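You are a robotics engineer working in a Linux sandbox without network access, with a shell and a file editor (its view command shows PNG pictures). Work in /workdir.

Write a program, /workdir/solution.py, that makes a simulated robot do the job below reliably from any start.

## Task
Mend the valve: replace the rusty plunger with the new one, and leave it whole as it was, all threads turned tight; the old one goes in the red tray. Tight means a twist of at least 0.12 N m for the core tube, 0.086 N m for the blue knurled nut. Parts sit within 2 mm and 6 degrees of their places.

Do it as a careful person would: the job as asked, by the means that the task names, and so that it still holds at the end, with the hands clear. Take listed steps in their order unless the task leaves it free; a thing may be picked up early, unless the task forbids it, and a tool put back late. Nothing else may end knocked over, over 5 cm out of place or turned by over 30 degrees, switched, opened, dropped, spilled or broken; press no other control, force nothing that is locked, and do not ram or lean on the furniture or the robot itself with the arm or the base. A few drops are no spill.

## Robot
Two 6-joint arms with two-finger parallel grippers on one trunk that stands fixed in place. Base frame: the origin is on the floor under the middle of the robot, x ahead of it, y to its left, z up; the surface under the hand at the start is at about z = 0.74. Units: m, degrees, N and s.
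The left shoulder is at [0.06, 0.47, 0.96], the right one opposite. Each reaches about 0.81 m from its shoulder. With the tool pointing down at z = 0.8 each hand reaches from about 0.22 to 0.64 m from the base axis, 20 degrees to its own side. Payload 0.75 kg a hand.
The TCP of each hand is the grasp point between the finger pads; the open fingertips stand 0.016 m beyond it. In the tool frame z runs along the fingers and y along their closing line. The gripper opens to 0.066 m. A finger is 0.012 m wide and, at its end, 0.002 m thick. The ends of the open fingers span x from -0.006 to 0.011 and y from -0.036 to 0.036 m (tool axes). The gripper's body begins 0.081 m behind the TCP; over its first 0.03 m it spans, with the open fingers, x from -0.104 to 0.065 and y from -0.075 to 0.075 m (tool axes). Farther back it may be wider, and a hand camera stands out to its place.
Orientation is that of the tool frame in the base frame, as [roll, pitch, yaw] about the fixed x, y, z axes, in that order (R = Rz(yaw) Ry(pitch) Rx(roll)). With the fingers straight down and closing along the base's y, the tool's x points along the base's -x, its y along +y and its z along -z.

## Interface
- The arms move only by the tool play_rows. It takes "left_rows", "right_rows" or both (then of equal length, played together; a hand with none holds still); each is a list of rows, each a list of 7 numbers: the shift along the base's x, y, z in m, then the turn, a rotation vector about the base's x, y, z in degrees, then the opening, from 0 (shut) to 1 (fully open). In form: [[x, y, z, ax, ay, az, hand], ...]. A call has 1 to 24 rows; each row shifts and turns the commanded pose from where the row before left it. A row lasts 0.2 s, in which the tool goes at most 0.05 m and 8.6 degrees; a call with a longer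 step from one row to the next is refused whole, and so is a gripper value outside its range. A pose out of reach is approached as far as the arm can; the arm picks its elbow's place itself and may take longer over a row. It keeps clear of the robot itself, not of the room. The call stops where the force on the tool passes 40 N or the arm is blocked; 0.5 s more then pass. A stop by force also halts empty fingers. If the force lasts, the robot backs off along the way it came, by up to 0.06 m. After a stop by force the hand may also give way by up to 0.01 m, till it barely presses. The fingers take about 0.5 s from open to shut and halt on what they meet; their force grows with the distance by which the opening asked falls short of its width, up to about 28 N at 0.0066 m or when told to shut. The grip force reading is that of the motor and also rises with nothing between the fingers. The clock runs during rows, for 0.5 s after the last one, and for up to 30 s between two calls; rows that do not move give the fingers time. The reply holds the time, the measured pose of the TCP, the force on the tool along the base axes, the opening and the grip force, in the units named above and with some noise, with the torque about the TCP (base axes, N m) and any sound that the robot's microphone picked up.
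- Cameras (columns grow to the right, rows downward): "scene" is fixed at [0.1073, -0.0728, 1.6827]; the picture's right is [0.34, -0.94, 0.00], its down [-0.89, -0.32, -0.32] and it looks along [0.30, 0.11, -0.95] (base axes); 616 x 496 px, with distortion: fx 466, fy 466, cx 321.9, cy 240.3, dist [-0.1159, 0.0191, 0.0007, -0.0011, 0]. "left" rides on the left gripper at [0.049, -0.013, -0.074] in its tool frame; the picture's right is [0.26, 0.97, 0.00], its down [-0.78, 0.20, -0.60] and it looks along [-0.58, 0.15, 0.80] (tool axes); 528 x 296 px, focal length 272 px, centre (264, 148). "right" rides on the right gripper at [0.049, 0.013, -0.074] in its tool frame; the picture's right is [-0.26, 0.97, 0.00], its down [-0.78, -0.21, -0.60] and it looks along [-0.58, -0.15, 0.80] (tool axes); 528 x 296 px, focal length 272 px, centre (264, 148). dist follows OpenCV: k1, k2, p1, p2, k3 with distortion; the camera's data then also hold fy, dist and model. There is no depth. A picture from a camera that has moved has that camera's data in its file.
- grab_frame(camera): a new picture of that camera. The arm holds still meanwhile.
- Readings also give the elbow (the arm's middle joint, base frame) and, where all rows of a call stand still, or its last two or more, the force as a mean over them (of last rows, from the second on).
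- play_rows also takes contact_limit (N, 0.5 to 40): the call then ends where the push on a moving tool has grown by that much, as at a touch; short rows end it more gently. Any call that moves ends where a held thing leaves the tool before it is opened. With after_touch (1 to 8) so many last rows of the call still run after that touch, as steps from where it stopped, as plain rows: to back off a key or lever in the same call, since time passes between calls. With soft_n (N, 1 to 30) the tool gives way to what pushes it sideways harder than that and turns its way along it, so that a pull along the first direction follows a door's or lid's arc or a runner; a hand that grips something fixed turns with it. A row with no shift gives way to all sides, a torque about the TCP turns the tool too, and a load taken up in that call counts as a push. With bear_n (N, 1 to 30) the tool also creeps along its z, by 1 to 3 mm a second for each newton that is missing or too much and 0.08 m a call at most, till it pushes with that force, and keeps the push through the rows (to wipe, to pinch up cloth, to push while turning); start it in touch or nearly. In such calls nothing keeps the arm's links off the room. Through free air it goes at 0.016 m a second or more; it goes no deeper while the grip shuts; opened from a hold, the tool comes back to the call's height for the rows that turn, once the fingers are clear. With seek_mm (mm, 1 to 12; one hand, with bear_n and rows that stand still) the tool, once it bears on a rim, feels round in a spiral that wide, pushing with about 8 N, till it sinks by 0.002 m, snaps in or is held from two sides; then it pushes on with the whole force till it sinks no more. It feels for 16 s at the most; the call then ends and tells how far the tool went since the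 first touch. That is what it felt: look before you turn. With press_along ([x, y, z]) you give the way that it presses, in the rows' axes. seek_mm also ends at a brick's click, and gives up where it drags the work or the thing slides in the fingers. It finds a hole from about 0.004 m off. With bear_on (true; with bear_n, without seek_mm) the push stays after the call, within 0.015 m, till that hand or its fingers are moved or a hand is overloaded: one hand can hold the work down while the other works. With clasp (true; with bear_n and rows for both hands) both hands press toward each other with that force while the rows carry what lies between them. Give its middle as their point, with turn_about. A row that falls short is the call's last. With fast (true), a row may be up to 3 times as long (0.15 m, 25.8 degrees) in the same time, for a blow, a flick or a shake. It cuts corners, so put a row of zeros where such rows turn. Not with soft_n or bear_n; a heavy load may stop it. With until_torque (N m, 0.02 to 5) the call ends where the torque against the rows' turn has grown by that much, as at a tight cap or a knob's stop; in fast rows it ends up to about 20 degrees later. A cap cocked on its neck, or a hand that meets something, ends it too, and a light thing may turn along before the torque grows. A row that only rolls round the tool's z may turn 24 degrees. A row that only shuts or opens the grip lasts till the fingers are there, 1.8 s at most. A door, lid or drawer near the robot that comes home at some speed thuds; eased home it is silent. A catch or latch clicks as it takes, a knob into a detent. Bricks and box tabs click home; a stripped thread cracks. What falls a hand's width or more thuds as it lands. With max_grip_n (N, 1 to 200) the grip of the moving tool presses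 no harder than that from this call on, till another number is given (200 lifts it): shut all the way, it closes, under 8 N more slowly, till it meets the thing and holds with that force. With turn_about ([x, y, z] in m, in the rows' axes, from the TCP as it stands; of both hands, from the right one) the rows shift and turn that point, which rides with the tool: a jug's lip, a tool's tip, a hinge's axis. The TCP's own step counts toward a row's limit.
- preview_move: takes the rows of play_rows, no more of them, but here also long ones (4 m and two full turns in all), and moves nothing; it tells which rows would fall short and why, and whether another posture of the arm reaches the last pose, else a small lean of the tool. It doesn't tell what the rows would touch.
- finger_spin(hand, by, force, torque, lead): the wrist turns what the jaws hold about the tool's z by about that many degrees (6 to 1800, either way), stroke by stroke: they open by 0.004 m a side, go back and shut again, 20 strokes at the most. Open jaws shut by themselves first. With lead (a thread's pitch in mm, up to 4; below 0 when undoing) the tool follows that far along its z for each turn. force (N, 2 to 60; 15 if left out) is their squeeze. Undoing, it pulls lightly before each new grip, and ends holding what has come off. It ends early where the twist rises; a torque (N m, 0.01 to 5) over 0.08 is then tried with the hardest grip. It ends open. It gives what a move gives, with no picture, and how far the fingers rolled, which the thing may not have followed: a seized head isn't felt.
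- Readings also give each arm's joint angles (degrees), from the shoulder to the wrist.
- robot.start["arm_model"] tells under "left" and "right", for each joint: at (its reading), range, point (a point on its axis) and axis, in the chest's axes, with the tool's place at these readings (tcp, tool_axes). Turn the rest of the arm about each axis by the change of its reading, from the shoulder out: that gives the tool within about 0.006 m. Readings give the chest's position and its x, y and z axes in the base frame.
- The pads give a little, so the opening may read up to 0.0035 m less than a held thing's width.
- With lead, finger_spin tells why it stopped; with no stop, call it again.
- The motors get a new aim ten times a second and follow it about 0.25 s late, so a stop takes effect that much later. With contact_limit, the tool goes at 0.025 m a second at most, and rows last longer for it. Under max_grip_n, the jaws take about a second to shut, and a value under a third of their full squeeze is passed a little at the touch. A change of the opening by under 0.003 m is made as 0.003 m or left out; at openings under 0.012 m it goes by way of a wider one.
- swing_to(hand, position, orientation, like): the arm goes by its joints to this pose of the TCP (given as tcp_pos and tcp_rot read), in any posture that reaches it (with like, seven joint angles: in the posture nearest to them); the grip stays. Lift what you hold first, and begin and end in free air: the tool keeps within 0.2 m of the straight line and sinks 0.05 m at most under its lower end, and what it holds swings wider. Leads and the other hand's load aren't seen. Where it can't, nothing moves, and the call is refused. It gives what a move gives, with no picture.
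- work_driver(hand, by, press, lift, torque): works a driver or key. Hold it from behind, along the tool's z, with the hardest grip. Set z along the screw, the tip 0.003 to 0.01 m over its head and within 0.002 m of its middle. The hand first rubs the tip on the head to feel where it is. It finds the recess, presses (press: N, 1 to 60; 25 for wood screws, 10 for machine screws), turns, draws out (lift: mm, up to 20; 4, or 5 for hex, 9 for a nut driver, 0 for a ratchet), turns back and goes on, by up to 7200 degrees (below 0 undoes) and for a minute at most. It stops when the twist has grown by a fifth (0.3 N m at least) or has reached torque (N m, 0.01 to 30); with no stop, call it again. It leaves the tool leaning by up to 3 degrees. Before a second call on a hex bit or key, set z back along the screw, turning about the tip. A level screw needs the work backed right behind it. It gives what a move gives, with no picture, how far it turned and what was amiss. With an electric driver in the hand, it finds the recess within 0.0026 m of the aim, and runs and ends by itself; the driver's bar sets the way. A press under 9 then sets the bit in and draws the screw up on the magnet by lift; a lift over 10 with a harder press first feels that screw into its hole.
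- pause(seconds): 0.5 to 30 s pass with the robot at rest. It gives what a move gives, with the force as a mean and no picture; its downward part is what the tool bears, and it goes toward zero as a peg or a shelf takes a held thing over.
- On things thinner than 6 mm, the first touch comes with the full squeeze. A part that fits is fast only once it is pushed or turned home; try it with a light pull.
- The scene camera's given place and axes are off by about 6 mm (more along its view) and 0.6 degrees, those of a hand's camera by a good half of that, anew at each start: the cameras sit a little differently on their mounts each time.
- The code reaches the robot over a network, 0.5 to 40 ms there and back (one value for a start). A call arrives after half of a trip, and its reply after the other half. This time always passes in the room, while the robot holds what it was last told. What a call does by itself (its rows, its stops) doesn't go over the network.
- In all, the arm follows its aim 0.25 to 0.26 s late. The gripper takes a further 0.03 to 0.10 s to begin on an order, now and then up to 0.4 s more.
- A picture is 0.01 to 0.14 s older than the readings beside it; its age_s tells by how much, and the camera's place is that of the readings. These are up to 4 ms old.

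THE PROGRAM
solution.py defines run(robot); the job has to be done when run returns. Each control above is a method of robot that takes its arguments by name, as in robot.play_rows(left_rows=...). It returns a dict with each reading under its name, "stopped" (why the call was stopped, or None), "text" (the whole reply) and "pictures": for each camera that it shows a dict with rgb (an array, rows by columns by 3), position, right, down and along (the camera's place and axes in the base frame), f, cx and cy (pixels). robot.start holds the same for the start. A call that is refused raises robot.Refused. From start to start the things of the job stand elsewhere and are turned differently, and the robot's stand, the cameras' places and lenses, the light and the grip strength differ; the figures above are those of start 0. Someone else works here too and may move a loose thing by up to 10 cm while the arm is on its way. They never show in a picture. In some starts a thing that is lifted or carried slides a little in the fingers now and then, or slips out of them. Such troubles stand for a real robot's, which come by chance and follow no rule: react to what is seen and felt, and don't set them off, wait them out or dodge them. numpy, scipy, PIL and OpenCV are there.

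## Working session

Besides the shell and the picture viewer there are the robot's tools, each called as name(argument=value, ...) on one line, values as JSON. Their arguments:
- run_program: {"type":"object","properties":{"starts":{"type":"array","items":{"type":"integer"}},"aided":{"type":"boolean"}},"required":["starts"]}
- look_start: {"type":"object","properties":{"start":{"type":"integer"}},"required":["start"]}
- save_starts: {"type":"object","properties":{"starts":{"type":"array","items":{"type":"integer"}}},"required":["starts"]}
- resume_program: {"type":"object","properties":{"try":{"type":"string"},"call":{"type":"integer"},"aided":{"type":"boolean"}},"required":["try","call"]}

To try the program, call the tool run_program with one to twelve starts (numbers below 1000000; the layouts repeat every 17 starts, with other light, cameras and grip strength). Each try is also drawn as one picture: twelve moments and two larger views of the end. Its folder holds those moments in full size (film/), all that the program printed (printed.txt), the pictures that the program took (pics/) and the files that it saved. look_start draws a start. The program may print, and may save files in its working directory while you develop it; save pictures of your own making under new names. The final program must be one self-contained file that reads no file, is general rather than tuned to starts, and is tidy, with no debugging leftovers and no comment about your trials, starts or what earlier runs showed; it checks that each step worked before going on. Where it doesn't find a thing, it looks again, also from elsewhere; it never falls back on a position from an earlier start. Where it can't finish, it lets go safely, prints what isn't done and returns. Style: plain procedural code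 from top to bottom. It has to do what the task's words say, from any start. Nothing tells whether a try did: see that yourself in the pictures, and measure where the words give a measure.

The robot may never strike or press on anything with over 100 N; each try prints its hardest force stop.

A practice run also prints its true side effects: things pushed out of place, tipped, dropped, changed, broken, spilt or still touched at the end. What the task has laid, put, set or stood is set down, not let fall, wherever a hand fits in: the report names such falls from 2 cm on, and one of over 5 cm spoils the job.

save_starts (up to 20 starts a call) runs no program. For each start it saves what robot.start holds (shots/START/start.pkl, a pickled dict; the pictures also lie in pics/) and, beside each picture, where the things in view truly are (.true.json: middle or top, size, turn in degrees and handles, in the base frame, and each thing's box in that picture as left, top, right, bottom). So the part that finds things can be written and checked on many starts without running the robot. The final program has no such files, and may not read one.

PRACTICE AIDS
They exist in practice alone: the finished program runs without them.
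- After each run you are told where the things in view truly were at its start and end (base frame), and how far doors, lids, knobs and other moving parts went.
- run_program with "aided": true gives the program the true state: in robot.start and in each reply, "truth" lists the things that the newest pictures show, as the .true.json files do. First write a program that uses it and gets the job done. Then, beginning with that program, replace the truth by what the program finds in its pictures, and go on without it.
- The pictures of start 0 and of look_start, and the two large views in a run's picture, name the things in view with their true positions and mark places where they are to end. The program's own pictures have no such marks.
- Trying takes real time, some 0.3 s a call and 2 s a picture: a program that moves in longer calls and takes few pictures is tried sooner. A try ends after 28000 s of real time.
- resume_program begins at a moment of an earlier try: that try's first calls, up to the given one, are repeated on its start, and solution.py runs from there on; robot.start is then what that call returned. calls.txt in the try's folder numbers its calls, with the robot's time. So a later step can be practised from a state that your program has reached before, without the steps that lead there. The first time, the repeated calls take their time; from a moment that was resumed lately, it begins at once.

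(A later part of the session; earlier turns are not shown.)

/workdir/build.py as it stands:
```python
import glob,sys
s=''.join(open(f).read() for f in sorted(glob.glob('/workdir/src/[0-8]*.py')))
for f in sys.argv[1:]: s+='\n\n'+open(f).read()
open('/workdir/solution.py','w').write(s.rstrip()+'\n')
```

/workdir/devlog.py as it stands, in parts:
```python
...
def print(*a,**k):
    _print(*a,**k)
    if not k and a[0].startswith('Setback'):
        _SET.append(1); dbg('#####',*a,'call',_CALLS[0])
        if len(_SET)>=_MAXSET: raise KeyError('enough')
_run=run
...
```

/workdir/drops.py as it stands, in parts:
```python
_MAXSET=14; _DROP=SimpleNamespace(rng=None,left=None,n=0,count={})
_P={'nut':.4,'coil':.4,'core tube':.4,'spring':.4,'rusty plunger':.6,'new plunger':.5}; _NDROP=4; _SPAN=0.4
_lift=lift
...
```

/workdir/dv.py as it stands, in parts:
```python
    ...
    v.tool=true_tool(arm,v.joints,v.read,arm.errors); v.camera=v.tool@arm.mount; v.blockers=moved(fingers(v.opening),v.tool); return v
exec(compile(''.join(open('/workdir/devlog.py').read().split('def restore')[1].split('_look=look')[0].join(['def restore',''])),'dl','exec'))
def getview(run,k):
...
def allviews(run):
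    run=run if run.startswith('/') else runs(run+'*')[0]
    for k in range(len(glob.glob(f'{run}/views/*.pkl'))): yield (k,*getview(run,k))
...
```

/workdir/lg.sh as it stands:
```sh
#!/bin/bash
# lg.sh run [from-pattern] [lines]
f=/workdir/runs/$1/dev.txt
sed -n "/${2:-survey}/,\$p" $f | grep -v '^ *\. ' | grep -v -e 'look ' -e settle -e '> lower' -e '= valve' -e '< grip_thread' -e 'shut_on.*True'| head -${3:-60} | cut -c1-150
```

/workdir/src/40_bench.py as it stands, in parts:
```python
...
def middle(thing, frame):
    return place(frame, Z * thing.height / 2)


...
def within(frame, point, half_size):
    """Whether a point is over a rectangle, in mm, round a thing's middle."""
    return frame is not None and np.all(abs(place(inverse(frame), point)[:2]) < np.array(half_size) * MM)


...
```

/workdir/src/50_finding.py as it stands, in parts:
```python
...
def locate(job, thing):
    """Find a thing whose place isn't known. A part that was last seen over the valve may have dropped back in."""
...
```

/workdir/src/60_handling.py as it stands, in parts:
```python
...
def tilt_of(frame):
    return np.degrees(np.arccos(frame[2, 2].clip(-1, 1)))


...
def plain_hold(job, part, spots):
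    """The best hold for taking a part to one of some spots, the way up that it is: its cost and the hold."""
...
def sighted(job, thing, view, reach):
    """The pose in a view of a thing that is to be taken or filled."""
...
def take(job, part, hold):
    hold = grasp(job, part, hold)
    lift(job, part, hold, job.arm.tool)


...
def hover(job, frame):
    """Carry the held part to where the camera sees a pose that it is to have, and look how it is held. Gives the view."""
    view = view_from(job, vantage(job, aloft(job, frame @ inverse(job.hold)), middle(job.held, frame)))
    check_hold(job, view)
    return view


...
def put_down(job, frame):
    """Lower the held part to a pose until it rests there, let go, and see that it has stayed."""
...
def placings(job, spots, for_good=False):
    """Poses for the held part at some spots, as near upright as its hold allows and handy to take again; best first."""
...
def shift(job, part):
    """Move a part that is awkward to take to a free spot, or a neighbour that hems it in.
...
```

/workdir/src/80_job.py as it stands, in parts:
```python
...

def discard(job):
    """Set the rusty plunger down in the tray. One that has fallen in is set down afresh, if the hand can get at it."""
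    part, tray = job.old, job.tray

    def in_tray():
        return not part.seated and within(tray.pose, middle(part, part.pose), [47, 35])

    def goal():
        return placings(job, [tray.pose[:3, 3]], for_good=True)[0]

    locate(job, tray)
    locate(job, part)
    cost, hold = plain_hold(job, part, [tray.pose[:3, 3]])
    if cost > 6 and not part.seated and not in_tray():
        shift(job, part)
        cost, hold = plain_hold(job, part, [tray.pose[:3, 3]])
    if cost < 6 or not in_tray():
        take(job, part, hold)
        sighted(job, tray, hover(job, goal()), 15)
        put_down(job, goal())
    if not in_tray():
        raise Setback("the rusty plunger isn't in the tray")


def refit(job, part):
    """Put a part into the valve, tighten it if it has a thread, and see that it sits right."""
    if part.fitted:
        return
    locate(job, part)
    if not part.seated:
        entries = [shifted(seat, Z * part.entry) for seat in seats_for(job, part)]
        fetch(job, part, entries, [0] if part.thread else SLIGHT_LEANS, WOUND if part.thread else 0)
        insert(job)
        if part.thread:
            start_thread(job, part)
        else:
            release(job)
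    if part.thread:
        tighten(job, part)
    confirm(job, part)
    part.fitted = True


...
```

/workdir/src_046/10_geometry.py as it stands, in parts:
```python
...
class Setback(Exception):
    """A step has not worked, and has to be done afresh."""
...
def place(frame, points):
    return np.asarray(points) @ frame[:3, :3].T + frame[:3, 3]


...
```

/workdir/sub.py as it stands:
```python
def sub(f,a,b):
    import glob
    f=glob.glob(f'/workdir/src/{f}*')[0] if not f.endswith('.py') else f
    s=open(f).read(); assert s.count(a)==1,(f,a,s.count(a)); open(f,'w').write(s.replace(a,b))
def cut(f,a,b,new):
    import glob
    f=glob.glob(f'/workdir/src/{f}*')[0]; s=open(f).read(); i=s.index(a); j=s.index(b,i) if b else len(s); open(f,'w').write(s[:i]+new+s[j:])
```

```bash
cd /workdir && python - <<'EOF'
from sub import *
cut('80','def discard(job):','def refit(','''def way_to_tray(job):
    """The cost of taking the rusty plunger to the tray, the hold, and how far along the tray it is to stand.

    That is in the middle, unless the arm can hardly get there.
    """
    options = [(*plain_hold(job, job.old, [place(job.tray.pose, X * along)]), along) for along in (0, 0.022, -0.022)]
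    return options[0] if options[0][0] < 6 else min(options, key=lambda option: option[0])


def discard(job):
    """Set the rusty plunger down in the tray. One that has fallen in is set down afresh, if the hand can get at it."""
    part, tray = job.old, job.tray

    def in_tray():
        return not part.seated and within(tray.pose, middle(part, part.pose), [47, 35])

    def goal():
        return placings(job, [place(tray.pose, X * along)], for_good=True)[0]

    locate(job, tray)
    locate(job, part)
    cost, hold, along = way_to_tray(job)
    if cost > 6 and not part.seated and not in_tray():
        shift(job, part)
        cost, hold, along = way_to_tray(job)
    if cost < 6 or not in_tray():
        take(job, part, hold)
        sighted(job, tray, hover(job, goal()), 15)
        put_down(job, goal())
    if not in_tray():
        raise Setback("the rusty plunger isn't in the tray")


''')
sub('devlog.py',"if len(_SET)>=_MAXSET: raise KeyError('enough')","if len(_SET)>=_MAXSET or 'nowhere' in str(a[1]): raise KeyError('enough')")
EOF
cat > t64.py <<'EOF'
from t57 import *
for r in ('048_start77','048_start82','048_start68'):
  for k,job,v in allviews(r):
    if 'discard' in v.stack: break
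  c,h,a=way_to_tray(job); print(r,c,180-tilt_of(h),a)
EOF
python t64.py; sed -i 's/_MAXSET=14/_MAXSET=10/; s/_NDROP=4/_NDROP=3/' drops.py; python build.py devlog.py drops.py
```

```text
048_start77 8.743912256862561 45.0 0.022
048_start82 2.3518526052043542 29.99999999999997 0
048_start68 1.045234278245759 9.999999999999972 0
```

run_program(starts=[85,86,87,88,89,90,91,94,95,97,98,101], aided=true)

```text
start 85: the program ran to its end; ended at 1506 s after 1088 calls; force stops 0; side effects: none; picture: runs/049_start85/film.png
truly, at the start (base frame, m): black coil middle [0.425, 0.101, 0.834], turned -90.0 degrees; core tube middle [0.425, 0.105, 0.83], turned -90.0 degrees; blue knurled nut middle [0.425, 0.105, 0.86], turned -90.0 degrees; reject tray top [0.524, 0.091, 0.744], turned 9.0 degrees; plunger holder middle [0.395, -0.085, 0.75], turned -90.0 degrees; red tray middle [0.524, 0.091, 0.752], turned 9.0 degrees; red lead middle [0.333, -0.361, 0.745]; blue lead middle [0.363, -0.373, 0.746]; valve leaflet middle [0.727, 0.028, 0.873], turned -96.0 degrees; blue plug middle [0.386, -0.423, 0.747], turned -90.0 degrees
truly, at the end (base frame, m): black coil middle [0.425, 0.101, 0.834], turned -88.0 degrees; core tube middle [0.425, 0.105, 0.83], turned 76.0 degrees; blue knurled nut middle [0.425, 0.105, 0.86], turned -62.0 degrees; rusty plunger middle [0.525, 0.091, 0.767], turned -88.0 degrees; reject tray top [0.524, 0.091, 0.744], turned 9.0 degrees; red tray middle [0.524, 0.091, 0.752], turned 9.0 degrees; plunger holder middle [0.395, -0.085, 0.75], turned -90.0 degrees; red lead middle [0.333, -0.361, 0.745]; blue lead middle [0.363, -0.373, 0.746]; blue plug middle [0.386, -0.423, 0.747], turned -90.0 degrees; red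 plug middle [0.386, -0.469, 0.747], turned -90.0 degrees; valve leaflet middle [0.727, 0.028, 0.873], turned -96.0 degrees
Setback: induced drop of nut in park/put_down
Setback: induced drop of coil in park/put_down
Setback: induced drop of core tube in park/is_clear
The valve is mended.

start 86: the program ran to its end; ended at 1515 s after 1111 calls; force stops 0; side effects: none; picture: runs/049_start86/film.png
truly, at the start (base frame, m): new plunger middle [0.475, 0.166, 0.763], turned -125.0 degrees; black coil middle [0.375, 0.151, 0.834], turned -90.0 degrees; core tube middle [0.375, 0.155, 0.83], turned -90.0 degrees; blue knurled nut middle [0.375, 0.155, 0.86], turned -90.0 degrees; reject tray top [0.449, 0.016, 0.744], turned -129.0 degrees; plunger holder middle [0.345, -0.035, 0.75], turned -90.0 degrees; red tray middle [0.449, 0.016, 0.752], turned -129.0 degrees; red lead middle [0.283, -0.311, 0.745]; blue lead middle [0.313, -0.323, 0.746]; valve leaflet middle [0.673, 0.138, 0.873], turned -94.0 degrees; blue plug middle [0.336, -0.373, 0.747], turned -90.0 degrees
truly, at the end (base frame, m): black coil middle [0.375, 0.151, 0.834], turned -89.0 degrees; core tube middle [0.375, 0.155, 0.83], turned 32.0 degrees; blue knurled nut middle [0.375, 0.155, 0.86], turned -32.0 degrees; rusty plunger middle [0.451, 0.012, 0.767], turned -90.0 degrees; reject tray top [0.449, 0.016, 0.744], turned -129.0 degrees; red tray middle [0.449, 0.016, 0.752], turned -129.0 degrees; blue lead middle [0.313, -0.323, 0.746]; blue plug middle [0.336, -0.373, 0.747], turned -90.0 degrees; red lead middle [0.283, -0.311, 0.745]; plunger holder middle [0.345, -0.035, 0.75], turned -90.0 degrees; red plug middle [0.336, -0.419, 0.747], turned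 -90.0 degrees; valve leaflet middle [0.673, 0.138, 0.873], turned -94.0 degrees
Setback: induced drop of spring in park/is_clear
Setback: the spring is not where it was
The valve is mended.

start 87: the program ran to its end; ended at 1521 s after 918 calls; force stops 0; side effects: none; picture: runs/049_start87/film.png
truly, at the start (base frame, m): new plunger middle [0.322, -0.046, 0.763], turned 172.0 degrees; black coil middle [0.375, 0.201, 0.834], turned -90.0 degrees; core tube middle [0.375, 0.205, 0.83], turned -90.0 degrees; blue knurled nut middle [0.375, 0.205, 0.86], turned -90.0 degrees; reject tray top [0.448, 0.064, 0.744], turned 149.0 degrees; plunger holder middle [0.345, 0.015, 0.75], turned -90.0 degrees; red tray middle [0.448, 0.064, 0.752], turned 149.0 degrees; red lead middle [0.283, -0.261, 0.745]; blue lead middle [0.313, -0.273, 0.746]; blue plug middle [0.336, -0.323, 0.747], turned -90.0 degrees
truly, at the end (base frame, m): new plunger middle [0.375, 0.205, 0.805], turned 56.0 degrees; plunger spring middle [0.375, 0.205, 0.828], turned -100.0 degrees; black coil middle [0.279, 0.105, 0.76], turned -46.0 degrees; core tube middle [0.516, 0.44, 0.754], turned 155.0 degrees; blue knurled nut middle [0.377, 0.339, 0.747], turned -166.0 degrees; rusty plunger middle [0.45, 0.062, 0.767], turned -82.0 degrees; reject tray top [0.448, 0.064, 0.744], turned 149.0 degrees; red tray middle [0.448, 0.064, 0.752], turned 149.0 degrees; plunger holder middle [0.345, 0.015, 0.75], turned -90.0 degrees; blue plug middle [0.336, -0.323, 0.747], turned -90.0 degrees; red plug middle [0.336, -0.369, 0.747], turned -90.0 degrees; blue lead middle [0.313, -0.273, 0.746]; red lead middle [0.283, -0.261, 0.745]; valve leaflet middle [0.667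, 0.244, 0.873], turned -82.0 degrees
Setback: induced drop of nut in park/is_clear
Setback: induced drop of core tube in park/is_clear
Setback: induced drop of rusty plunger in discard/put_down
Setback: the core tube is not where it was
Setback: the core tube is nowhere to be seen

start 88: the program ran to its end; ended at 1592 s after 1173 calls; force stops 0; side effects: none; picture: runs/049_start88/film.png
truly, at the start (base frame, m): new plunger middle [0.307, 0.199, 0.763], turned 118.0 degrees; black coil middle [0.375, 0.201, 0.834], turned -90.0 degrees; core tube middle [0.375, 0.205, 0.83], turned -90.0 degrees; blue knurled nut middle [0.375, 0.205, 0.86], turned -90.0 degrees; reject tray top [0.446, 0.058, 0.744], turned 113.0 degrees; plunger holder middle [0.345, 0.015, 0.75], turned -90.0 degrees; red tray middle [0.446, 0.058, 0.752], turned 113.0 degrees; red lead middle [0.283, -0.261, 0.745]; blue lead middle [0.313, -0.273, 0.746]; blue plug middle [0.336, -0.323, 0.747], turned -90.0 degrees; valve leaflet middle [0.678, 0.197, 0.873], turned -99.0 degrees; red plug middle [0.336, -0.369, 0.747], turned -90.0 degrees
truly, at the end (base frame, m): black coil middle [0.375, 0.201, 0.834], turned -89.0 degrees; core tube middle [0.375, 0.205, 0.83], turned 35.0 degrees; blue knurled nut middle [0.375, 0.205, 0.86], turned -24.0 degrees; rusty plunger middle [0.447, 0.055, 0.767], turned -90.0 degrees; reject tray top [0.446, 0.058, 0.744], turned 113.0 degrees; red tray middle [0.446, 0.058, 0.752], turned 113.0 degrees; blue plug middle [0.336, -0.323, 0.747], turned -90.0 degrees; red plug middle [0.336, -0.369, 0.747], turned -90.0 degrees; plunger holder middle [0.345, 0.015, 0.75], turned -90.0 degrees; blue lead middle [0.313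, -0.273, 0.746]; red lead middle [0.283, -0.261, 0.745]; valve leaflet middle [0.678, 0.197, 0.873], turned -99.0 degrees
Setback: induced drop of rusty plunger in discard
Setback: induced drop of core tube in refit/insert
Setback: stopped in row 5 (left hand): the held thing left the tool; the commanded pose is now the measured one
The valve is mended.

start 89: the program ran to its end; ended at 1760 s after 1116 calls; force stops 0; side effects: none; picture: runs/049_start89/film.png
truly, at the start (base frame, m): new plunger middle [0.396, 0.103, 0.763], turned -76.0 degrees; black coil middle [0.425, 0.201, 0.834], turned -90.0 degrees; core tube middle [0.425, 0.205, 0.83], turned -90.0 degrees; blue knurled nut middle [0.425, 0.205, 0.86], turned -90.0 degrees; reject tray top [0.515, 0.015, 0.744], turned -90.0 degrees; plunger holder middle [0.395, 0.015, 0.75], turned -90.0 degrees; red tray middle [0.515, 0.015, 0.752], turned -90.0 degrees; red lead middle [0.333, -0.261, 0.745]; blue lead middle [0.363, -0.273, 0.746]; blue plug middle [0.386, -0.323, 0.747], turned -90.0 degrees
truly, at the end (base frame, m): new plunger middle [0.42, 0.196, 0.808], turned -28.0 degrees; plunger spring middle [0.421, 0.238, 0.794], turned -2.0 degrees; black coil middle [0.324, 0.289, 0.76], turned -16.0 degrees; core tube middle [0.296, 0.164, 0.774], turned -134.0 degrees; blue knurled nut middle [0.426, 0.339, 0.747], turned -158.0 degrees; rusty plunger middle [0.517, 0.013, 0.767], turned -109.0 degrees; reject tray top [0.515, 0.015, 0.744], turned -90.0 degrees; plunger holder middle [0.395, 0.015, 0.75], turned -90.0 degrees; red tray middle [0.515, 0.015, 0.752], turned -90.0 degrees; red lead middle [0.333, -0.261, 0.745]; blue plug middle [0.386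, -0.323, 0.747], turned -90.0 degrees; blue lead middle [0.363, -0.273, 0.746]; red plug middle [0.386, -0.369, 0.747], turned -90.0 degrees; valve leaflet middle [0.686, 0.196, 0.873], turned -93.0 degrees
Setback: induced drop of rusty plunger in discard/put_down
Setback: induced drop of new plunger in refit/insert
Setback: the new plunger is not where it was
Setback: the new plunger isn't in its place
Setback: induced drop of spring in refit/insert
Setback: the spring isn't in its place
Setback: the spring isn't in its place
Setback: the spring hasn't stayed where it was put
Setback: the spring isn't in its place
Setback: the spring is nowhere to be seen

start 90: the program ran to its end; ended at 1787 s after 1286 calls; force stops 0; side effects: none; picture: runs/049_start90/film.png
truly, at the start (base frame, m): new plunger middle [0.349, 0.132, 0.771], turned 76.0 degrees; black coil middle [0.37, 0.16, 0.834], turned -45.0 degrees; core tube middle [0.368, 0.163, 0.83], turned -45.0 degrees; blue knurled nut middle [0.368, 0.163, 0.86], turned -45.0 degrees; reject tray top [0.53, 0.074, 0.744], turned 128.0 degrees; valve leaflet middle [0.558, 0.388, 0.873], turned -31.0 degrees; plunger holder middle [0.481, 0.007, 0.75], turned -45.0 degrees; red tray middle [0.53, 0.074, 0.752], turned 128.0 degrees; red lead middle [0.632, -0.232, 0.745]; blue lead middle [0.662, -0.219, 0.746]
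truly, at the end (base frame, m): black coil middle [0.37, 0.16, 0.834], turned -45.0 degrees; core tube middle [0.368, 0.163, 0.83], turned 75.0 degrees; blue knurled nut middle [0.368, 0.163, 0.86], turned -73.0 degrees; rusty plunger middle [0.531, 0.073, 0.767], turned -42.0 degrees; reject tray top [0.53, 0.074, 0.744], turned 128.0 degrees; red tray middle [0.53, 0.074, 0.752], turned 128.0 degrees; plunger holder middle [0.481, 0.007, 0.75], turned -45.0 degrees; valve leaflet middle [0.558, 0.388, 0.873], turned -31.0 degrees
Setback: induced drop of coil in park/is_clear
Setback: induced drop of spring in park/put_down
Setback: induced drop of new plunger in park/is_clear
The valve is mended.

start 91: the program ran to its end; ended at 1647 s after 1174 calls; force stops 0; side effects: none; picture: runs/049_start91/film.png
truly, at the start (base frame, m): new plunger middle [0.328, -0.07, 0.763], turned 57.0 degrees; black coil middle [0.425, 0.101, 0.834], turned -90.0 degrees; core tube middle [0.425, 0.105, 0.83], turned -90.0 degrees; blue knurled nut middle [0.425, 0.105, 0.86], turned -90.0 degrees; reject tray top [0.5, -0.051, 0.744], turned 78.0 degrees; plunger holder middle [0.395, -0.085, 0.75], turned -90.0 degrees; red tray middle [0.5, -0.051, 0.752], turned 78.0 degrees; red lead middle [0.333, -0.361, 0.745]; blue lead middle [0.363, -0.373, 0.746]; valve leaflet middle [0.747, 0.046, 0.873], turned -95.0 degrees; blue plug middle [0.386, -0.423, 0.747], turned -90.0 degrees
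truly, at the end (base frame, m): black coil middle [0.425, 0.101, 0.834], turned -87.0 degrees; core tube middle [0.425, 0.105, 0.83], turned 17.0 degrees; blue knurled nut middle [0.425, 0.105, 0.86], turned 66.0 degrees; rusty plunger middle [0.501, -0.053, 0.767], turned -141.0 degrees; reject tray top [0.5, -0.051, 0.744], turned 78.0 degrees; red tray middle [0.5, -0.051, 0.752], turned 78.0 degrees; plunger holder middle [0.395, -0.085, 0.75], turned -90.0 degrees; red lead middle [0.333, -0.361, 0.745]; blue lead middle [0.363, -0.373, 0.746]; blue plug middle [0.386, -0.423, 0.747], turned -90.0 degrees; red plug middle [0.386, -0.469, 0.747], turned -90.0 degrees; valve leaflet middle [0.747, 0.046, 0.873], turned -95.0 degrees
Setback: induced drop of nut in park/is_clear
Setback: induced drop of coil in put_down/lower
Setback: the coil is not where it was
Setback: induced drop of spring in refit/insert
The valve is mended.

start 94: the program ran to its end; ended at 593 s after 419 calls; force stops 0; side effects: coil nut on the floor; picture: runs/049_start94/film.png
truly, at the start (base frame, m): new plunger middle [0.358, 0.055, 0.763], turned -42.0 degrees; black coil middle [0.425, 0.001, 0.834], turned -90.0 degrees; core tube middle [0.425, 0.005, 0.83], turned -90.0 degrees; blue knurled nut middle [0.425, 0.005, 0.86], turned -90.0 degrees; reject tray top [0.508, -0.123, 0.744], turned 121.0 degrees; plunger holder middle [0.395, -0.185, 0.75], turned -90.0 degrees; red tray middle [0.508, -0.123, 0.752], turned 121.0 degrees; red lead middle [0.333, -0.461, 0.745]; blue lead middle [0.363, -0.473, 0.746]
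truly, at the end (base frame, m): new plunger middle [0.358, 0.055, 0.763], turned -42.0 degrees; black coil middle [0.425, 0.002, 0.834], turned -92.0 degrees; core tube middle [0.425, 0.005, 0.83], turned -90.0 degrees; reject tray top [0.508, -0.123, 0.744], turned 121.0 degrees; red tray middle [0.508, -0.123, 0.752], turned 121.0 degrees; plunger holder middle [0.395, -0.185, 0.75], turned -90.0 degrees; valve leaflet middle [0.74, -0.074, 0.873], turned -83.0 degrees; red lead middle [0.333, -0.461, 0.745]; blue lead middle [0.363, -0.473, 0.746]; blue plug middle [0.386, -0.523, 0.747], turned -90.0 degrees; red plug middle [0.386, -0.569, 0.747], turned -90.0 degrees
Setback: the fingers didn't get a proper grip on the nut
Setback: the fingers didn't get a proper grip on the nut
Setback: the fingers didn't get a proper grip on the nut
Setback: the fingers didn't get a proper grip on the nut
Setback: the fingers didn't get a proper grip on the nut
Setback: the fingers didn't get a proper grip on the nut
Setback: the fingers didn't get a proper grip on the nut
Setback: the fingers didn't get a proper grip on the nut
Setback: the fingers didn't get a proper grip on the nut
Setback: the fingers didn't get a proper grip on the nut

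start 95: the program ran to its end; ended at 1707 s after 935 calls; force stops 0; side effects: none; picture: runs/049_start95/film.png
truly, at the start (base frame, m): new plunger middle [0.277, 0.113, 0.763], turned 133.0 degrees; black coil middle [0.425, 0.151, 0.834], turned -90.0 degrees; core tube middle [0.425, 0.155, 0.83], turned -90.0 degrees; blue knurled nut middle [0.425, 0.155, 0.86], turned -90.0 degrees; reject tray top [0.504, 0.019, 0.744], turned -129.0 degrees; plunger holder middle [0.395, -0.035, 0.75], turned -90.0 degrees; red tray middle [0.504, 0.019, 0.752], turned -129.0 degrees; red lead middle [0.333, -0.311, 0.745]; blue lead middle [0.363, -0.323, 0.746]; blue plug middle [0.386, -0.373, 0.747], turned -90.0 degrees; red plug middle [0.386, -0.419, 0.747], turned -90.0 degrees
truly, at the end (base frame, m): new plunger middle [0.425, 0.155, 0.805], turned 123.0 degrees; black coil middle [0.533, 0.239, 0.76], turned -29.0 degrees; blue knurled nut middle [0.425, 0.289, 0.747], turned 180.0 degrees; rusty plunger middle [0.501, 0.02, 0.767], turned -100.0 degrees; reject tray top [0.504, 0.019, 0.744], turned -129.0 degrees; red tray middle [0.504, 0.019, 0.752], turned -129.0 degrees; plunger holder middle [0.395, -0.035, 0.75], turned -90.0 degrees; red lead middle [0.333, -0.311, 0.745]; blue lead middle [0.363, -0.323, 0.746]; blue plug middle [0.386, -0.373, 0.747], turned -90.0 degrees; red plug middle [0.386, -0.419, 0.747], turned -90.0 degrees; valve leaflet middle [0.739, 0.079, 0.873], turned -86.0 degrees
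Setback: the spring isn't in its place
Setback: the spring is not where it was
Setback: the spring is not where it was
Setback: the spring is not where it was
Setback: the spring is not where it was
Setback: the spring is not where it was
Setback: the spring is not where it was
Setback: the spring is not where it was
Setback: the spring is not where it was
Setback: the spring is not where it was

start 97: the program ran to its end; ended at 1751 s after 1249 calls; force stops 0; side effects: none; picture: runs/049_start97/film.png
truly, at the start (base frame, m): new plunger middle [0.358, 0.293, 0.747], turned -89.0 degrees; black coil middle [0.425, 0.251, 0.834], turned -90.0 degrees; core tube middle [0.425, 0.255, 0.83], turned -90.0 degrees; blue knurled nut middle [0.425, 0.255, 0.86], turned -90.0 degrees; reject tray top [0.491, 0.087, 0.744], turned 96.0 degrees; red plug middle [0.386, -0.319, 0.747], turned -90.0 degrees; blue plug middle [0.386, -0.273, 0.747], turned -90.0 degrees; blue lead middle [0.363, -0.223, 0.746]; red lead middle [0.333, -0.211, 0.745]; wiring chart middle [0.734, -0.345, 0.873], turned -90.0 degrees
truly, at the end (base frame, m): black coil middle [0.425, 0.251, 0.834], turned -89.0 degrees; core tube middle [0.425, 0.255, 0.83], turned 30.0 degrees; blue knurled nut middle [0.425, 0.255, 0.86], turned -51.0 degrees; rusty plunger middle [0.491, 0.083, 0.751], turned -150.0 degrees; reject tray top [0.491, 0.087, 0.744], turned 96.0 degrees; plunger holder middle [0.395, 0.065, 0.75], turned -90.0 degrees; red tray middle [0.491, 0.087, 0.752], turned 96.0 degrees; red plug middle [0.386, -0.319, 0.747], turned -90.0 degrees; blue plug middle [0.386, -0.273, 0.747], turned -90.0 degrees; blue lead middle [0.363, -0.223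, 0.746]; red lead middle [0.333, -0.211, 0.745]; valve leaflet middle [0.69, 0.208, 0.873], turned -102.0 degrees
Setback: induced drop of coil in park/is_clear
Setback: induced drop of core tube in put_down/lower
Setback: induced drop of rusty plunger in discard
Setback: the new plunger is not where it was
The valve is mended.

start 98: the program ran to its end; ended at 1414 s after 1071 calls; force stops 0; side effects: none; picture: runs/049_start98/film.png
truly, at the start (base frame, m): new plunger middle [0.365, 0.025, 0.763], turned 104.0 degrees; black coil middle [0.375, 0.151, 0.834], turned -90.0 degrees; core tube middle [0.375, 0.155, 0.83], turned -90.0 degrees; blue knurled nut middle [0.375, 0.155, 0.86], turned -90.0 degrees; reject tray top [0.471, 0.11, 0.744], turned 64.0 degrees; plunger holder middle [0.345, -0.035, 0.75], turned -90.0 degrees; red tray middle [0.471, 0.11, 0.752], turned 64.0 degrees; valve leaflet middle [0.705, 0.075, 0.873], turned -91.0 degrees; red lead middle [0.283, -0.311, 0.745]; blue lead middle [0.313, -0.323, 0.746]; blue plug middle [0.336, -0.373, 0.747], turned -90.0 degrees
truly, at the end (base frame, m): black coil middle [0.375, 0.151, 0.834], turned -89.0 degrees; core tube middle [0.375, 0.155, 0.83], turned 28.0 degrees; blue knurled nut middle [0.375, 0.155, 0.86], turned -44.0 degrees; rusty plunger middle [0.472, 0.109, 0.767], turned -90.0 degrees; reject tray top [0.471, 0.11, 0.744], turned 64.0 degrees; red tray middle [0.471, 0.11, 0.752], turned 64.0 degrees; blue lead middle [0.313, -0.323, 0.746]; red lead middle [0.283, -0.311, 0.745]; blue plug middle [0.336, -0.373, 0.747], turned -90.0 degrees; plunger holder middle [0.345, -0.035, 0.75], turned -90.0 degrees; red plug middle [0.336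, -0.419, 0.747], turned -90.0 degrees; valve leaflet middle [0.705, 0.075, 0.873], turned -91.0 degrees
Setback: induced drop of nut in refit/insert
The valve is mended.

start 101: the program ran to its end; ended at 1462 s after 1076 calls; force stops 0; side effects: none; picture: runs/049_start101/film.png
truly, at the start (base frame, m): new plunger middle [0.397, 0.223, 0.747], turned -45.0 degrees; black coil middle [0.37, 0.16, 0.834], turned -45.0 degrees; core tube middle [0.368, 0.163, 0.83], turned -45.0 degrees; blue knurled nut middle [0.368, 0.163, 0.86], turned -45.0 degrees; reject tray top [0.51, 0.122, 0.744], turned -93.0 degrees; plunger holder middle [0.481, 0.007, 0.75], turned -45.0 degrees; red tray middle [0.51, 0.122, 0.752], turned -93.0 degrees; valve leaflet middle [0.591, 0.382, 0.873], turned -42.0 degrees
truly, at the end (base frame, m): black coil middle [0.37, 0.16, 0.834], turned -45.0 degrees; core tube middle [0.368, 0.163, 0.83], turned 103.0 degrees; blue knurled nut middle [0.368, 0.163, 0.86], turned -78.0 degrees; rusty plunger middle [0.512, 0.119, 0.767], turned -35.0 degrees; reject tray top [0.51, 0.122, 0.744], turned -94.0 degrees; red tray middle [0.51, 0.122, 0.752], turned -94.0 degrees; plunger holder middle [0.481, 0.007, 0.75], turned -45.0 degrees; valve leaflet middle [0.591, 0.382, 0.873], turned -42.0 degrees
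Setback: induced drop of nut in put_down/lower
Setback: induced drop of coil in park/is_clear
Setback: induced drop of spring in put_down/lower
The valve is mended.
```

```bash
cd /workdir; ./lg.sh 049_start94 '> strip' 50; grep -n "comes_off\|#####" runs/049_start94/dev.txt | head
```

```text
> strip  call 59
  > unscrew nut call 59
    > grip_thread nut -2.793 call 59
      < lower 0.0002078
    > grip_thread nut -2.793 call 82
    > grip_thread nut -2.793 call 97
    > grip_thread nut -2.793 call 114
    > grip_thread nut -2.793 call 145
    > grip_thread nut -2.793 call 165
    = comes_off  -> False
    > grip_thread nut -2.793 call 190
    = comes_off  -> False
    > grip_thread nut -2.793 call 208
      < lower -5.327e-05
      = shut_on nut 0.028 -> False
    ! grip_thread the fingers didn't get a proper grip on the nut
  ! unscrew the fingers didn't get a proper grip on the nut
! strip the fingers didn't get a proper grip on the nut
##### Setback: the fingers didn't get a proper grip on the nut call 241
> free_hand  call 241
> strip  call 244
  > unscrew nut call 244
    > grip_thread nut -2.793 call 244
      < lower -0.0008296
      = shut_on nut 0.028 -> False
    ! grip_thread the fingers didn't get a proper grip on the nut
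  ! unscrew the fingers didn't get a proper grip on the nut
! strip the fingers didn't get a proper grip on the nut
##### Setback: the fingers didn't get a proper grip on the nut call 260
> free_hand  call 260
> strip  call 263
  > unscrew nut call 263
    > grip_thread nut -2.793 call 263
      < lower 0.0002738
      = shut_on nut 0.028 -> False
    ! grip_thread the fingers didn't get a proper grip on the nut
  ! unscrew the fingers didn't get a proper grip on the nut
! strip the fingers didn't get a proper grip on the nut
##### Setback: the fingers didn't get a proper grip on the nut call 278
> free_hand  call 278
> strip  call 281
  > unscrew nut call 281
    > grip_thread nut -2.793 call 281
      < lower -0.0004085
      = shut_on nut 0.028 -> False
    ! grip_thread the fingers didn't get a proper grip on the nut
  ! unscrew the fingers didn't get a proper grip on the nut
! strip the fingers didn't get a proper grip on the nut
##### Setback: the fingers didn't get a proper grip on the nut call 299
> free_hand  call 299
229:    = comes_off  -> False
251:    = comes_off  -> False
294:##### Setback: the fingers didn't get a proper grip on the nut call 241
326:##### Setback: the fingers didn't get a proper grip on the nut call 260
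357:##### Setback: the fingers didn't get a proper grip on the nut call 278
391:##### Setback: the fingers didn't get a proper grip on the nut call 299
422:##### Setback: the fingers didn't get a proper grip on the nut call 317
451:##### Setback: the fingers didn't get a proper grip on the nut call 333
484:##### Setback: the fingers didn't get a proper grip on the nut call 353
514:##### Setback: the fingers didn't get a proper grip on the nut call 370
```

```bash
cd /workdir && ./lg.sh 049_start95 '> refit new plunger' 70
```

```text
  > refit new plunger call 457
    > fetch new plunger 0 call 457
      = best_hold new plunger 0 -> (0.3218, <[ 3.6  0.  40. ] z[   0    0 -100] y180>)
      > take new plunger <[ 3.6  0.  40. ] z[   0    0 -100] y180> call 457
        > grasp new plunger <[ 3.6  0.  40. ] z[   0    0 -100] y180> call 457
          = convincing fit 0.60 m0.30 n81 <[274.2 108.8 739.8] z[  0   0 100] y-5> -> True
          = convincing fit 0.62 m0.31 n102 <[274.4 108.8 739.9] z[  0   0 100] y-6> -> True
          < lower 0.0001212
        < grasp <[ 4.  -0.8 40. ] z[  -1    0 -100] y180>
    > insert  call 478
      = hold new plunger True <[ 3.8  0.  39.5] z[   0    0 -100] y180> chg [-0.2  0.  -0.5  0.  -0.3 -0. ]
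      = hold new plunger True <[ 4.4 -0.2 37.8] z[   0    0 -100] y180> chg [ 0.6 -0.2 -1.8 -0.1 -0.5 -0. ]
      < lower 0.001121
    > in_valve new plunger call 507
      = match fit 0.72 m0.00 n40 <[423.4 148.4 782.4] z[  0   0 100] y-15>
    < in_valve True
  > refit spring call 512
    > fetch spring 0 call 512
      > shift spring call 512
        = best_hold spring -> (94.96, <[12.7  0.  17.1] z[-89   0 -45] y180>)
        = best_hold spring -> (50.56, <[12.7  0.  17.1] z[-89   0 -45] y180>)
        = best_hold spring -> (21.27, <[-5.9  0.   8.4] z[92  0 39] y180>)
        > take spring <[-5.9  0.   8.4] z[92  0 39] y180> call 512
          > grasp spring <[-5.9  0.   8.4] z[92  0 39] y180> call 512
            = convincing fit 0.15 m0.00 n24 <[405.6 137.9 808.6] z[-39  83 -39] y-79> -> False
          ! grasp the spring is not where it was
        ! take the spring is not where it was
      ! shift the spring is not where it was
    ! fetch the spring is not where it was
  ! refit the spring is not where it was
! rebuild the spring is not where it was
##### Setback: the spring is not where it was call 515
> free_hand  call 515
> rebuild  call 516
  > refit new plunger call 516
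  > refit spring call 516
    > in_valve spring call 516
      = match fit 0.31 m0.00 n40 <[422.4 149.2 820.3] z[  0   0 100] y88>
      = match fit 0.35 m0.00 n47 <[422.6 148.9 820.9] z[  0   0 100] y89>
    < in_valve False
    > hunt spring call 522
      > recognise spring call 535
        = leads spring -> 
      < recognise False
      > recognise spring call 548
        = leads spring -> 
      < recognise False
      > in_valve spring call 548
        = match fit 0.30 m0.00 n40 <[422.4 149.3 820.1] z[  0   0 100] y89>
        = match fit 0.27 m0.00 n40 <[422.2 148.8 820.1] z[  0   0 100] y90>
      < in_valve False
      > on_valve spring call 555
        = perch spring -> fit 0.50 m0.30 n75 <[429.5 154.  802.8] z[-91 -14  39] y-178>
      < on_valve True
    < hunt True
    > fetch spring 0 call 565
      > shift spring call 565
        = best_hold spring -> (18.96, <[ 9.4  0.  20.1] z[-61   0 -80] y180>)
        = best_hold spring -> (18.68, <[ 9.4  0.  20.1] z[-61   0 -80] y180>)
        = best_hold spring -> (8.437, <[-5.9  0.  16.5] z[ 92   0 -39] y0>)
        > take spring <[-5.9  0.  16.5] z[ 92   0 -39] y0> call 565
          > grasp spring <[-5.9  0.  16.5] z[ 92   0 -39] y0> call 565
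            = convincing fit 0.23 m0.04 n29 <[401.1 145.4 802.8] z[87 30 39] y12> -> False
          ! grasp the spring is not where it was
        ! take the spring is not where it was
      ! shift the spring is not where it was
    ! fetch the spring is not where it was
  ! refit the spring is not where it was
! rebuild the spring is not where it was
##### Setback: the spring is not where it was call 568
```

```bash
cd /workdir && sed -n '205,262p' runs/049_start94/dev.txt | cut -c1-170; ./lg.sh 049_start95 '> unscrew core tube' 60 | cut -c1-130
```

```text
      .  307.1 [413.3  -7.9 889.4] tilt [ 2.3 -3.6] q6 -160 F [5.9, -8.3, 2.0] Tz 0.09 op 0.0441 0.0  
      look 22 call 170
      = valve 0.73 n281 [ 0.1  0.3 -0.1  0.   0.1 -0.1]
        .  308.3 [411.6  -3.1 874.4] tilt [ 1.2 -1.6] q6 -160 F [2.3, -3.1, 1.4] Tz 0.05 op 0.0441 0.1  
        .  309.2 [411.7  -3.7 871.8] tilt [ 1.9 -2.4] q6 -160 F [4.2, -5.4, -0.7] Tz -0.06 op 0.0441 0.1  
        .  310.4 [412.9  -5.7 876.7] tilt [ 2.2 -3. ] q6 -159 F [4.8, -8.2, -1.3] Tz 0.08 op 0.0441 0.1  
        .  311.7 [413.6  -7.  880.3] tilt [ 2.4 -3.5] q6 -160 F [7.0, -10.2, 0.6] Tz 0.06 op 0.0441 0.1  
        .  312.8 [411.3  -4.4 879.3] tilt [ 1.8 -2.8] q6 -160 F [2.2, -4.4, 0.2] Tz 0.05 op 0.0441 0.1  
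        .  313.9 [411.7  -4.9 879.4] tilt [ 1.9 -3. ] q6 -160 F [-1.9, 3.0, 0.0] Tz 0.04 op 0.0441 0.1  
        .  315.1 [412.4  -5.6 880.5] tilt [ 2.1 -3.1] q6 -160 F [-6.0, 6.0, -0.2] Tz 0.05 op 0.0441 0.1  
        .  316.2 [414.2  -6.  879.2] tilt [ 2.6 -3.2] q6 -160 F [1.9, -0.7, 1.5] Tz 0.08 op 0.0441 0.0  
        .  317.3 [410.9  -4.7 878.3] tilt [ 1.7 -2.8] q6 -160 F [-4.3, 4.9, -0.2] Tz 0.04 op 0.0441 0.0  
        .  318.4 [413.1  -6.1 877.5] tilt [ 2.2 -3.1] q6 -160 F [1.6, -1.6, 1.2] Tz 0.07 op 0.0441 0.1  
        .  319.6 [412.8  -5.5 876.9] tilt [ 2.2 -3. ] q6 -160 F [3.3, -3.7, 1.1] Tz 0.08 op 0.0441 0.0  
        .  320.7 [411.3  -4.2 878.7] tilt [ 1.6 -2.6] q6 -160 F [-4.9, 6.5, -1.5] Tz 0.01 op 0.0441 0.0  
        .  321.8 [413.   -5.6 879. ] tilt [ 2.1 -3. ] q6 -160 F [-0.7, 1.4, -0.4] Tz 0.06 op 0.0441 0.1  
      = settle <[412.4  -5.4 878.3] z[   4   -5 -100] y-34> -> True
        .  322.9 [413.2  -5.6 879.3] tilt [ 2.1 -2.9] q6 -160 F [-3.3, 5.6, 0.1] Tz 0.04 op 0.0264 33.4  
        .  323.9 [413.2  -5.7 879.2] tilt [ 2.1 -2.9] q6 -160 F [-4.5, 6.2, 0.2] Tz 0.05 op 0.0264 33.3  
      = shut_on nut 0.028 -> True
    < grip_thread <[412.4  -5.4 859. ] z[  0   0 100] y89>
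    .  327.8 [412.   -6.1 880.3] tilt [ 2.2 -2.9] q6 160 F [-6.1, 7.7, -4.5] Tz -0.08 op 0.0261 33.2  
      .  328.9 [412.2  -6.2 880.3] tilt [ 2.2 -3.2] q6 159 F [4.2, -7.8, 5.8] Tz -0.07 op 0.0261 33.1  
      .  330.2 [411.9  -6.  880.5] tilt [ 2.  -2.9] q6 159 F [-4.9, 6.5, -10.6] Tz -0.05 op 0.0261 32.7  
    = comes_off  -> False
    .  331.4 [412.1  -6.  880.4] tilt [ 2. -3.] q6 158 F [-5.9, 7.4, -0.2] Tz -0.09 op 0.0261 33.1  
    .  332.3 [411.9  -5.6 876.7] tilt [ 1.9 -3. ] q6 159 F [4.5, -7.8, 0.9] Tz -0.05 op 0.0441 0.0  
    > grip_thread nut -2.793 call 190
      .  344.9 [413.2  -3.5 889.2] tilt [ 2.3 -2.8] q6 -159 F [2.4, -3.6, -0.2] Tz 0.08 op 0.0441 0.2  
      .  345.8 [413.5  -3.8 893.1] tilt [ 2.3 -3. ] q6 -160 F [-3.9, 5.8, -2.1] Tz 0.07 op 0.0441 0.0  
      look 23 call 195
      = valve 0.76 n285 [ 0.1  0.2  0.1  0.   0.  -0.1]
        .  347.0 [412.4  -4.2 875.5] tilt [ 1.5 -2.2] q6 -160 F [2.2, -2.4, 2.1] Tz 0.04 op 0.0441 0.1  
        .  348.2 [412.   -5.8 875.6] tilt [ 1.3 -2.7] q6 -160 F [6.2, -9.1, -0.7] Tz 0.09 op 0.0441 0.0  
        .  349.3 [411.7  -4.8 877. ] tilt [ 1.2 -2.5] q6 -160 F [0.3, 0.3, -2.3] Tz 0.07 op 0.0441 0.1  
        .  350.4 [413.2  -6.3 883.6] tilt [ 1.9 -3.1] q6 -160 F [5.1, -7.2, -1.2] Tz 0.08 op 0.0441 0.2  
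        .  351.6 [413.   -5.4 880.9] tilt [ 1.8 -2.9] q6 -160 F [-1.4, 1.6, 0.1] Tz 0.06 op 0.0441 0.0  
        .  352.7 [412.1  -5.3 879.6] tilt [ 1.5 -2.9] q6 -160 F [3.0, -4.6, 1.2] Tz 0.06 op 0.0441 0.1  
      = settle <[412.3  -5.5 879.9] z[   4   -5 -100] y-34> -> True
        .  353.8 [411.6  -4.6 879.7] tilt [ 1.4 -2.6] q6 -160 F [-6.3, 7.2, -1.1] Tz 0.06 op 0.027 33.0  
        .  354.7 [411.6  -4.6 879.7] tilt [ 1.4 -2.6] q6 -161 F [-6.2, 6.9, -0.1] Tz 0.02 op 0.0267 33.0  
      = shut_on nut 0.028 -> True
    < grip_thread <[412.3  -5.5 860.6] z[  0   0 100] y89>
    .  358.9 [411.9  -4.4 881.3] tilt [ 1.2 -2.6] q6 159 F [-5.4, 6.5, -1.2] Tz -0.07 op 0.0264 33.1  
      .  360.0 [412.   -4.4 880. ] tilt [ 1.2 -2.7] q6 159 F [4.6, -6.4, 0.0] Tz -0.09 op 0.0264 33.5  
      .  361.3 [410.7  -1.1 882.3] tilt [ 0.7 -2.1] q6 159 F [5.4, -8.5, -1.4] Tz -0.06 op 0.0264 33.1  
    = comes_off  -> False
    .  362.4 [411.4   1.5 882.2] tilt [ 0.2 -1.8] q6 158 F [0.4, -1.8, -0.3] Tz -0.05 op 0.0264 33.4  
    .  363.6 [411.9   1.4 884.4] tilt [ 0.2 -1.9] q6 159 F [-0.5, 1.2, -1.1] Tz -0.03 op 0.0444 0.1  
    > grip_thread nut -2.793 call 208
      .  364.5 [410.5   3.9 902.1] tilt [ 0.6 -2.1] q6 158 F [0.9, -2.2, -1.2] Tz -0.04 op 0.0444 0.2  
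      .  377.1 [413.5  -2.5 911.2] tilt [ 3.2 -4.1] q6 -159 F [6.0, -8.0, 0.6] Tz 0.08 op 0.0444 0.1  
      .  378.0 [411.4  -4.6 913.7] tilt [ 2.9 -4.2] q6 -159 F [-6.7, 9.5, -1.7] Tz 0.04 op 0.0444 0.2  
      .  379.0 [411.4  -4.7 913.7] tilt [ 2.9 -4.2] q6 -159 F [-6.7, 9.1, -1.8] Tz 0.05 op 0.0444 0.1  
      > lower <[412.2  -5.6 880.7] z[   4   -5 -100] y-33> call 214
        .  380.1 [411.4  -4.5 903.3] tilt [ 2.9 -4.2] q6 -159 F [1.9, -2.0, -0.6] Tz 0.08 op 0.0444 0.0  
        .  381.2 [411.4  -4.6 897.8] tilt [ 3. -4.] q6 -159 F [-0.9, 2.3, -2.4] Tz 0.02 op 0.0444 0.1  
        .  382.3 [411.3  -5.7 891.5] tilt [ 3.  -4.4] q6 -159 F [1.3, -1.5, 0.7] Tz 0.07 op 0.0444 0.1  
  > unscrew core tube call 237
    > grip_thread core tube -2.793 call 237
      < lower 0.0004723
      = match fit 0.79 m0.00 n292 <[423.3 149.5 796.3] z[  1   0 100] y89>
    > grip_thread core tube -2.793 call 266
      = match fit 0.80 m0.00 n293 <[423.1 149.2 798.3] z[  1   0 100] y148>
    > grip_thread core tube -2.793 call 275
      = match fit 0.78 m0.00 n301 <[423.2 149.4 799.4] z[  1   0 100] y147>
    = comes_off  -> False
    > grip_thread core tube -2.793 call 295
      = match fit 0.78 m0.00 n291 <[423.  149.1 800.5] z[  1   0 100] y147>
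    = comes_off  -> True
    > draw_up <[423.1 149.5 827.2] z[   0    0 -100] y-61> 0.045 call 304
  > park  call 318
      = hold core tube True <[ 0.2 -0.  26.8] z[   0    0 -100] y-149> chg [ 0.7 -0.   1.1  0.  -0.1 -0. ]
    = is_clear <[318.1 234.1 740.5] z[  0   0 100] y-75> -> True
    > put_down <[318.1 234.1 740.5] z[  0   0 100] y-75> call 323
      < lower 0.006147
      = convincing fit 0.71 m0.61 n169 <[318.8 231.9 740.2] z[  0   1 100] y-76> -> True
  > in_valve spring call 345
    = match fit 0.25 m0.00 n42 <[422.2 148.5 819.8] z[  0   0 100] y89>
    = match fit 0.32 m0.00 n47 <[422.9 148.7 821.5] z[  0   0 100] y90>
  < in_valve False
! strip the spring isn't in its place
##### Setback: the spring isn't in its place call 355
> free_hand  call 355
> strip  call 356
  > in_valve spring call 356
    = match fit 0.26 m0.00 n40 <[422.2 149.  819.9] z[  0   0 100] y89>
    = match fit 0.33 m0.00 n47 <[422.9 148.5 821.4] z[  0   0 100] y89>
  < in_valve False
  > hunt spring call 362
    > recognise spring call 375
      = leads spring -> 
    < recognise False
    > recognise spring call 388
      = leads spring -> 
    < recognise False
    > in_valve spring call 388
      = match fit 0.23 m0.00 n40 <[422.3 148.9 819.8] z[  0   0 100] y89>
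      = match fit 0.27 m0.00 n47 <[422.4 148.9 821. ] z[  0   0 100] y90>
    < in_valve False
    > on_valve spring call 395
      = perch spring -> fit 0.45 m0.41 n77 <[415.8 154.1 808.6] z[ 47 -79 -39] y108>
    < on_valve True
  < hunt True
> discard  call 405
  = best_hold rusty plunger -> (1.509, <[13.3  0.  39.1] z[-34   0 -94] y47>)
  = best_hold rusty plunger -> (1.517, <[13.3  0.  39.1] z[-34   0 -94] y47>)
  = best_hold rusty plunger -> (1.523, <[13.3  0.  39.1] z[-34   0 -94] y47>)
  > take rusty plunger <[13.3  0.  39.1] z[-34   0 -94] y47> call 405
    > grasp rusty plunger <[13.3  0.  39.1] z[-34   0 -94] y47> call 405
      < lower 9.92e-05
    < grasp <[13.3 -0.5 38.8] z[-35   0 -94] y47>
    > draw_up <[422.2 150.4 824.1] z[ 24 -25 -94] y134> 0.02 call 419
  = hold rusty plunger True <[12.9  0.  39.1] z[-34   0 -94] y47> chg [-0.4  0.   0.3 -0.1 -0.4  0. ]
  = convincing fit 0.60 m0.56 n112 <[497.8  14.2 740.4] z[  0   0 100] y51> -> True
  > put_down <[497.8  14.2 744.5] z[  0   0 100] y90> call 431
    < lower 0.007559
    = convincing fit 0.76 m0.57 n93 <[496.8  13.2 744.7] z[  0   0 100] y86> -> True
```

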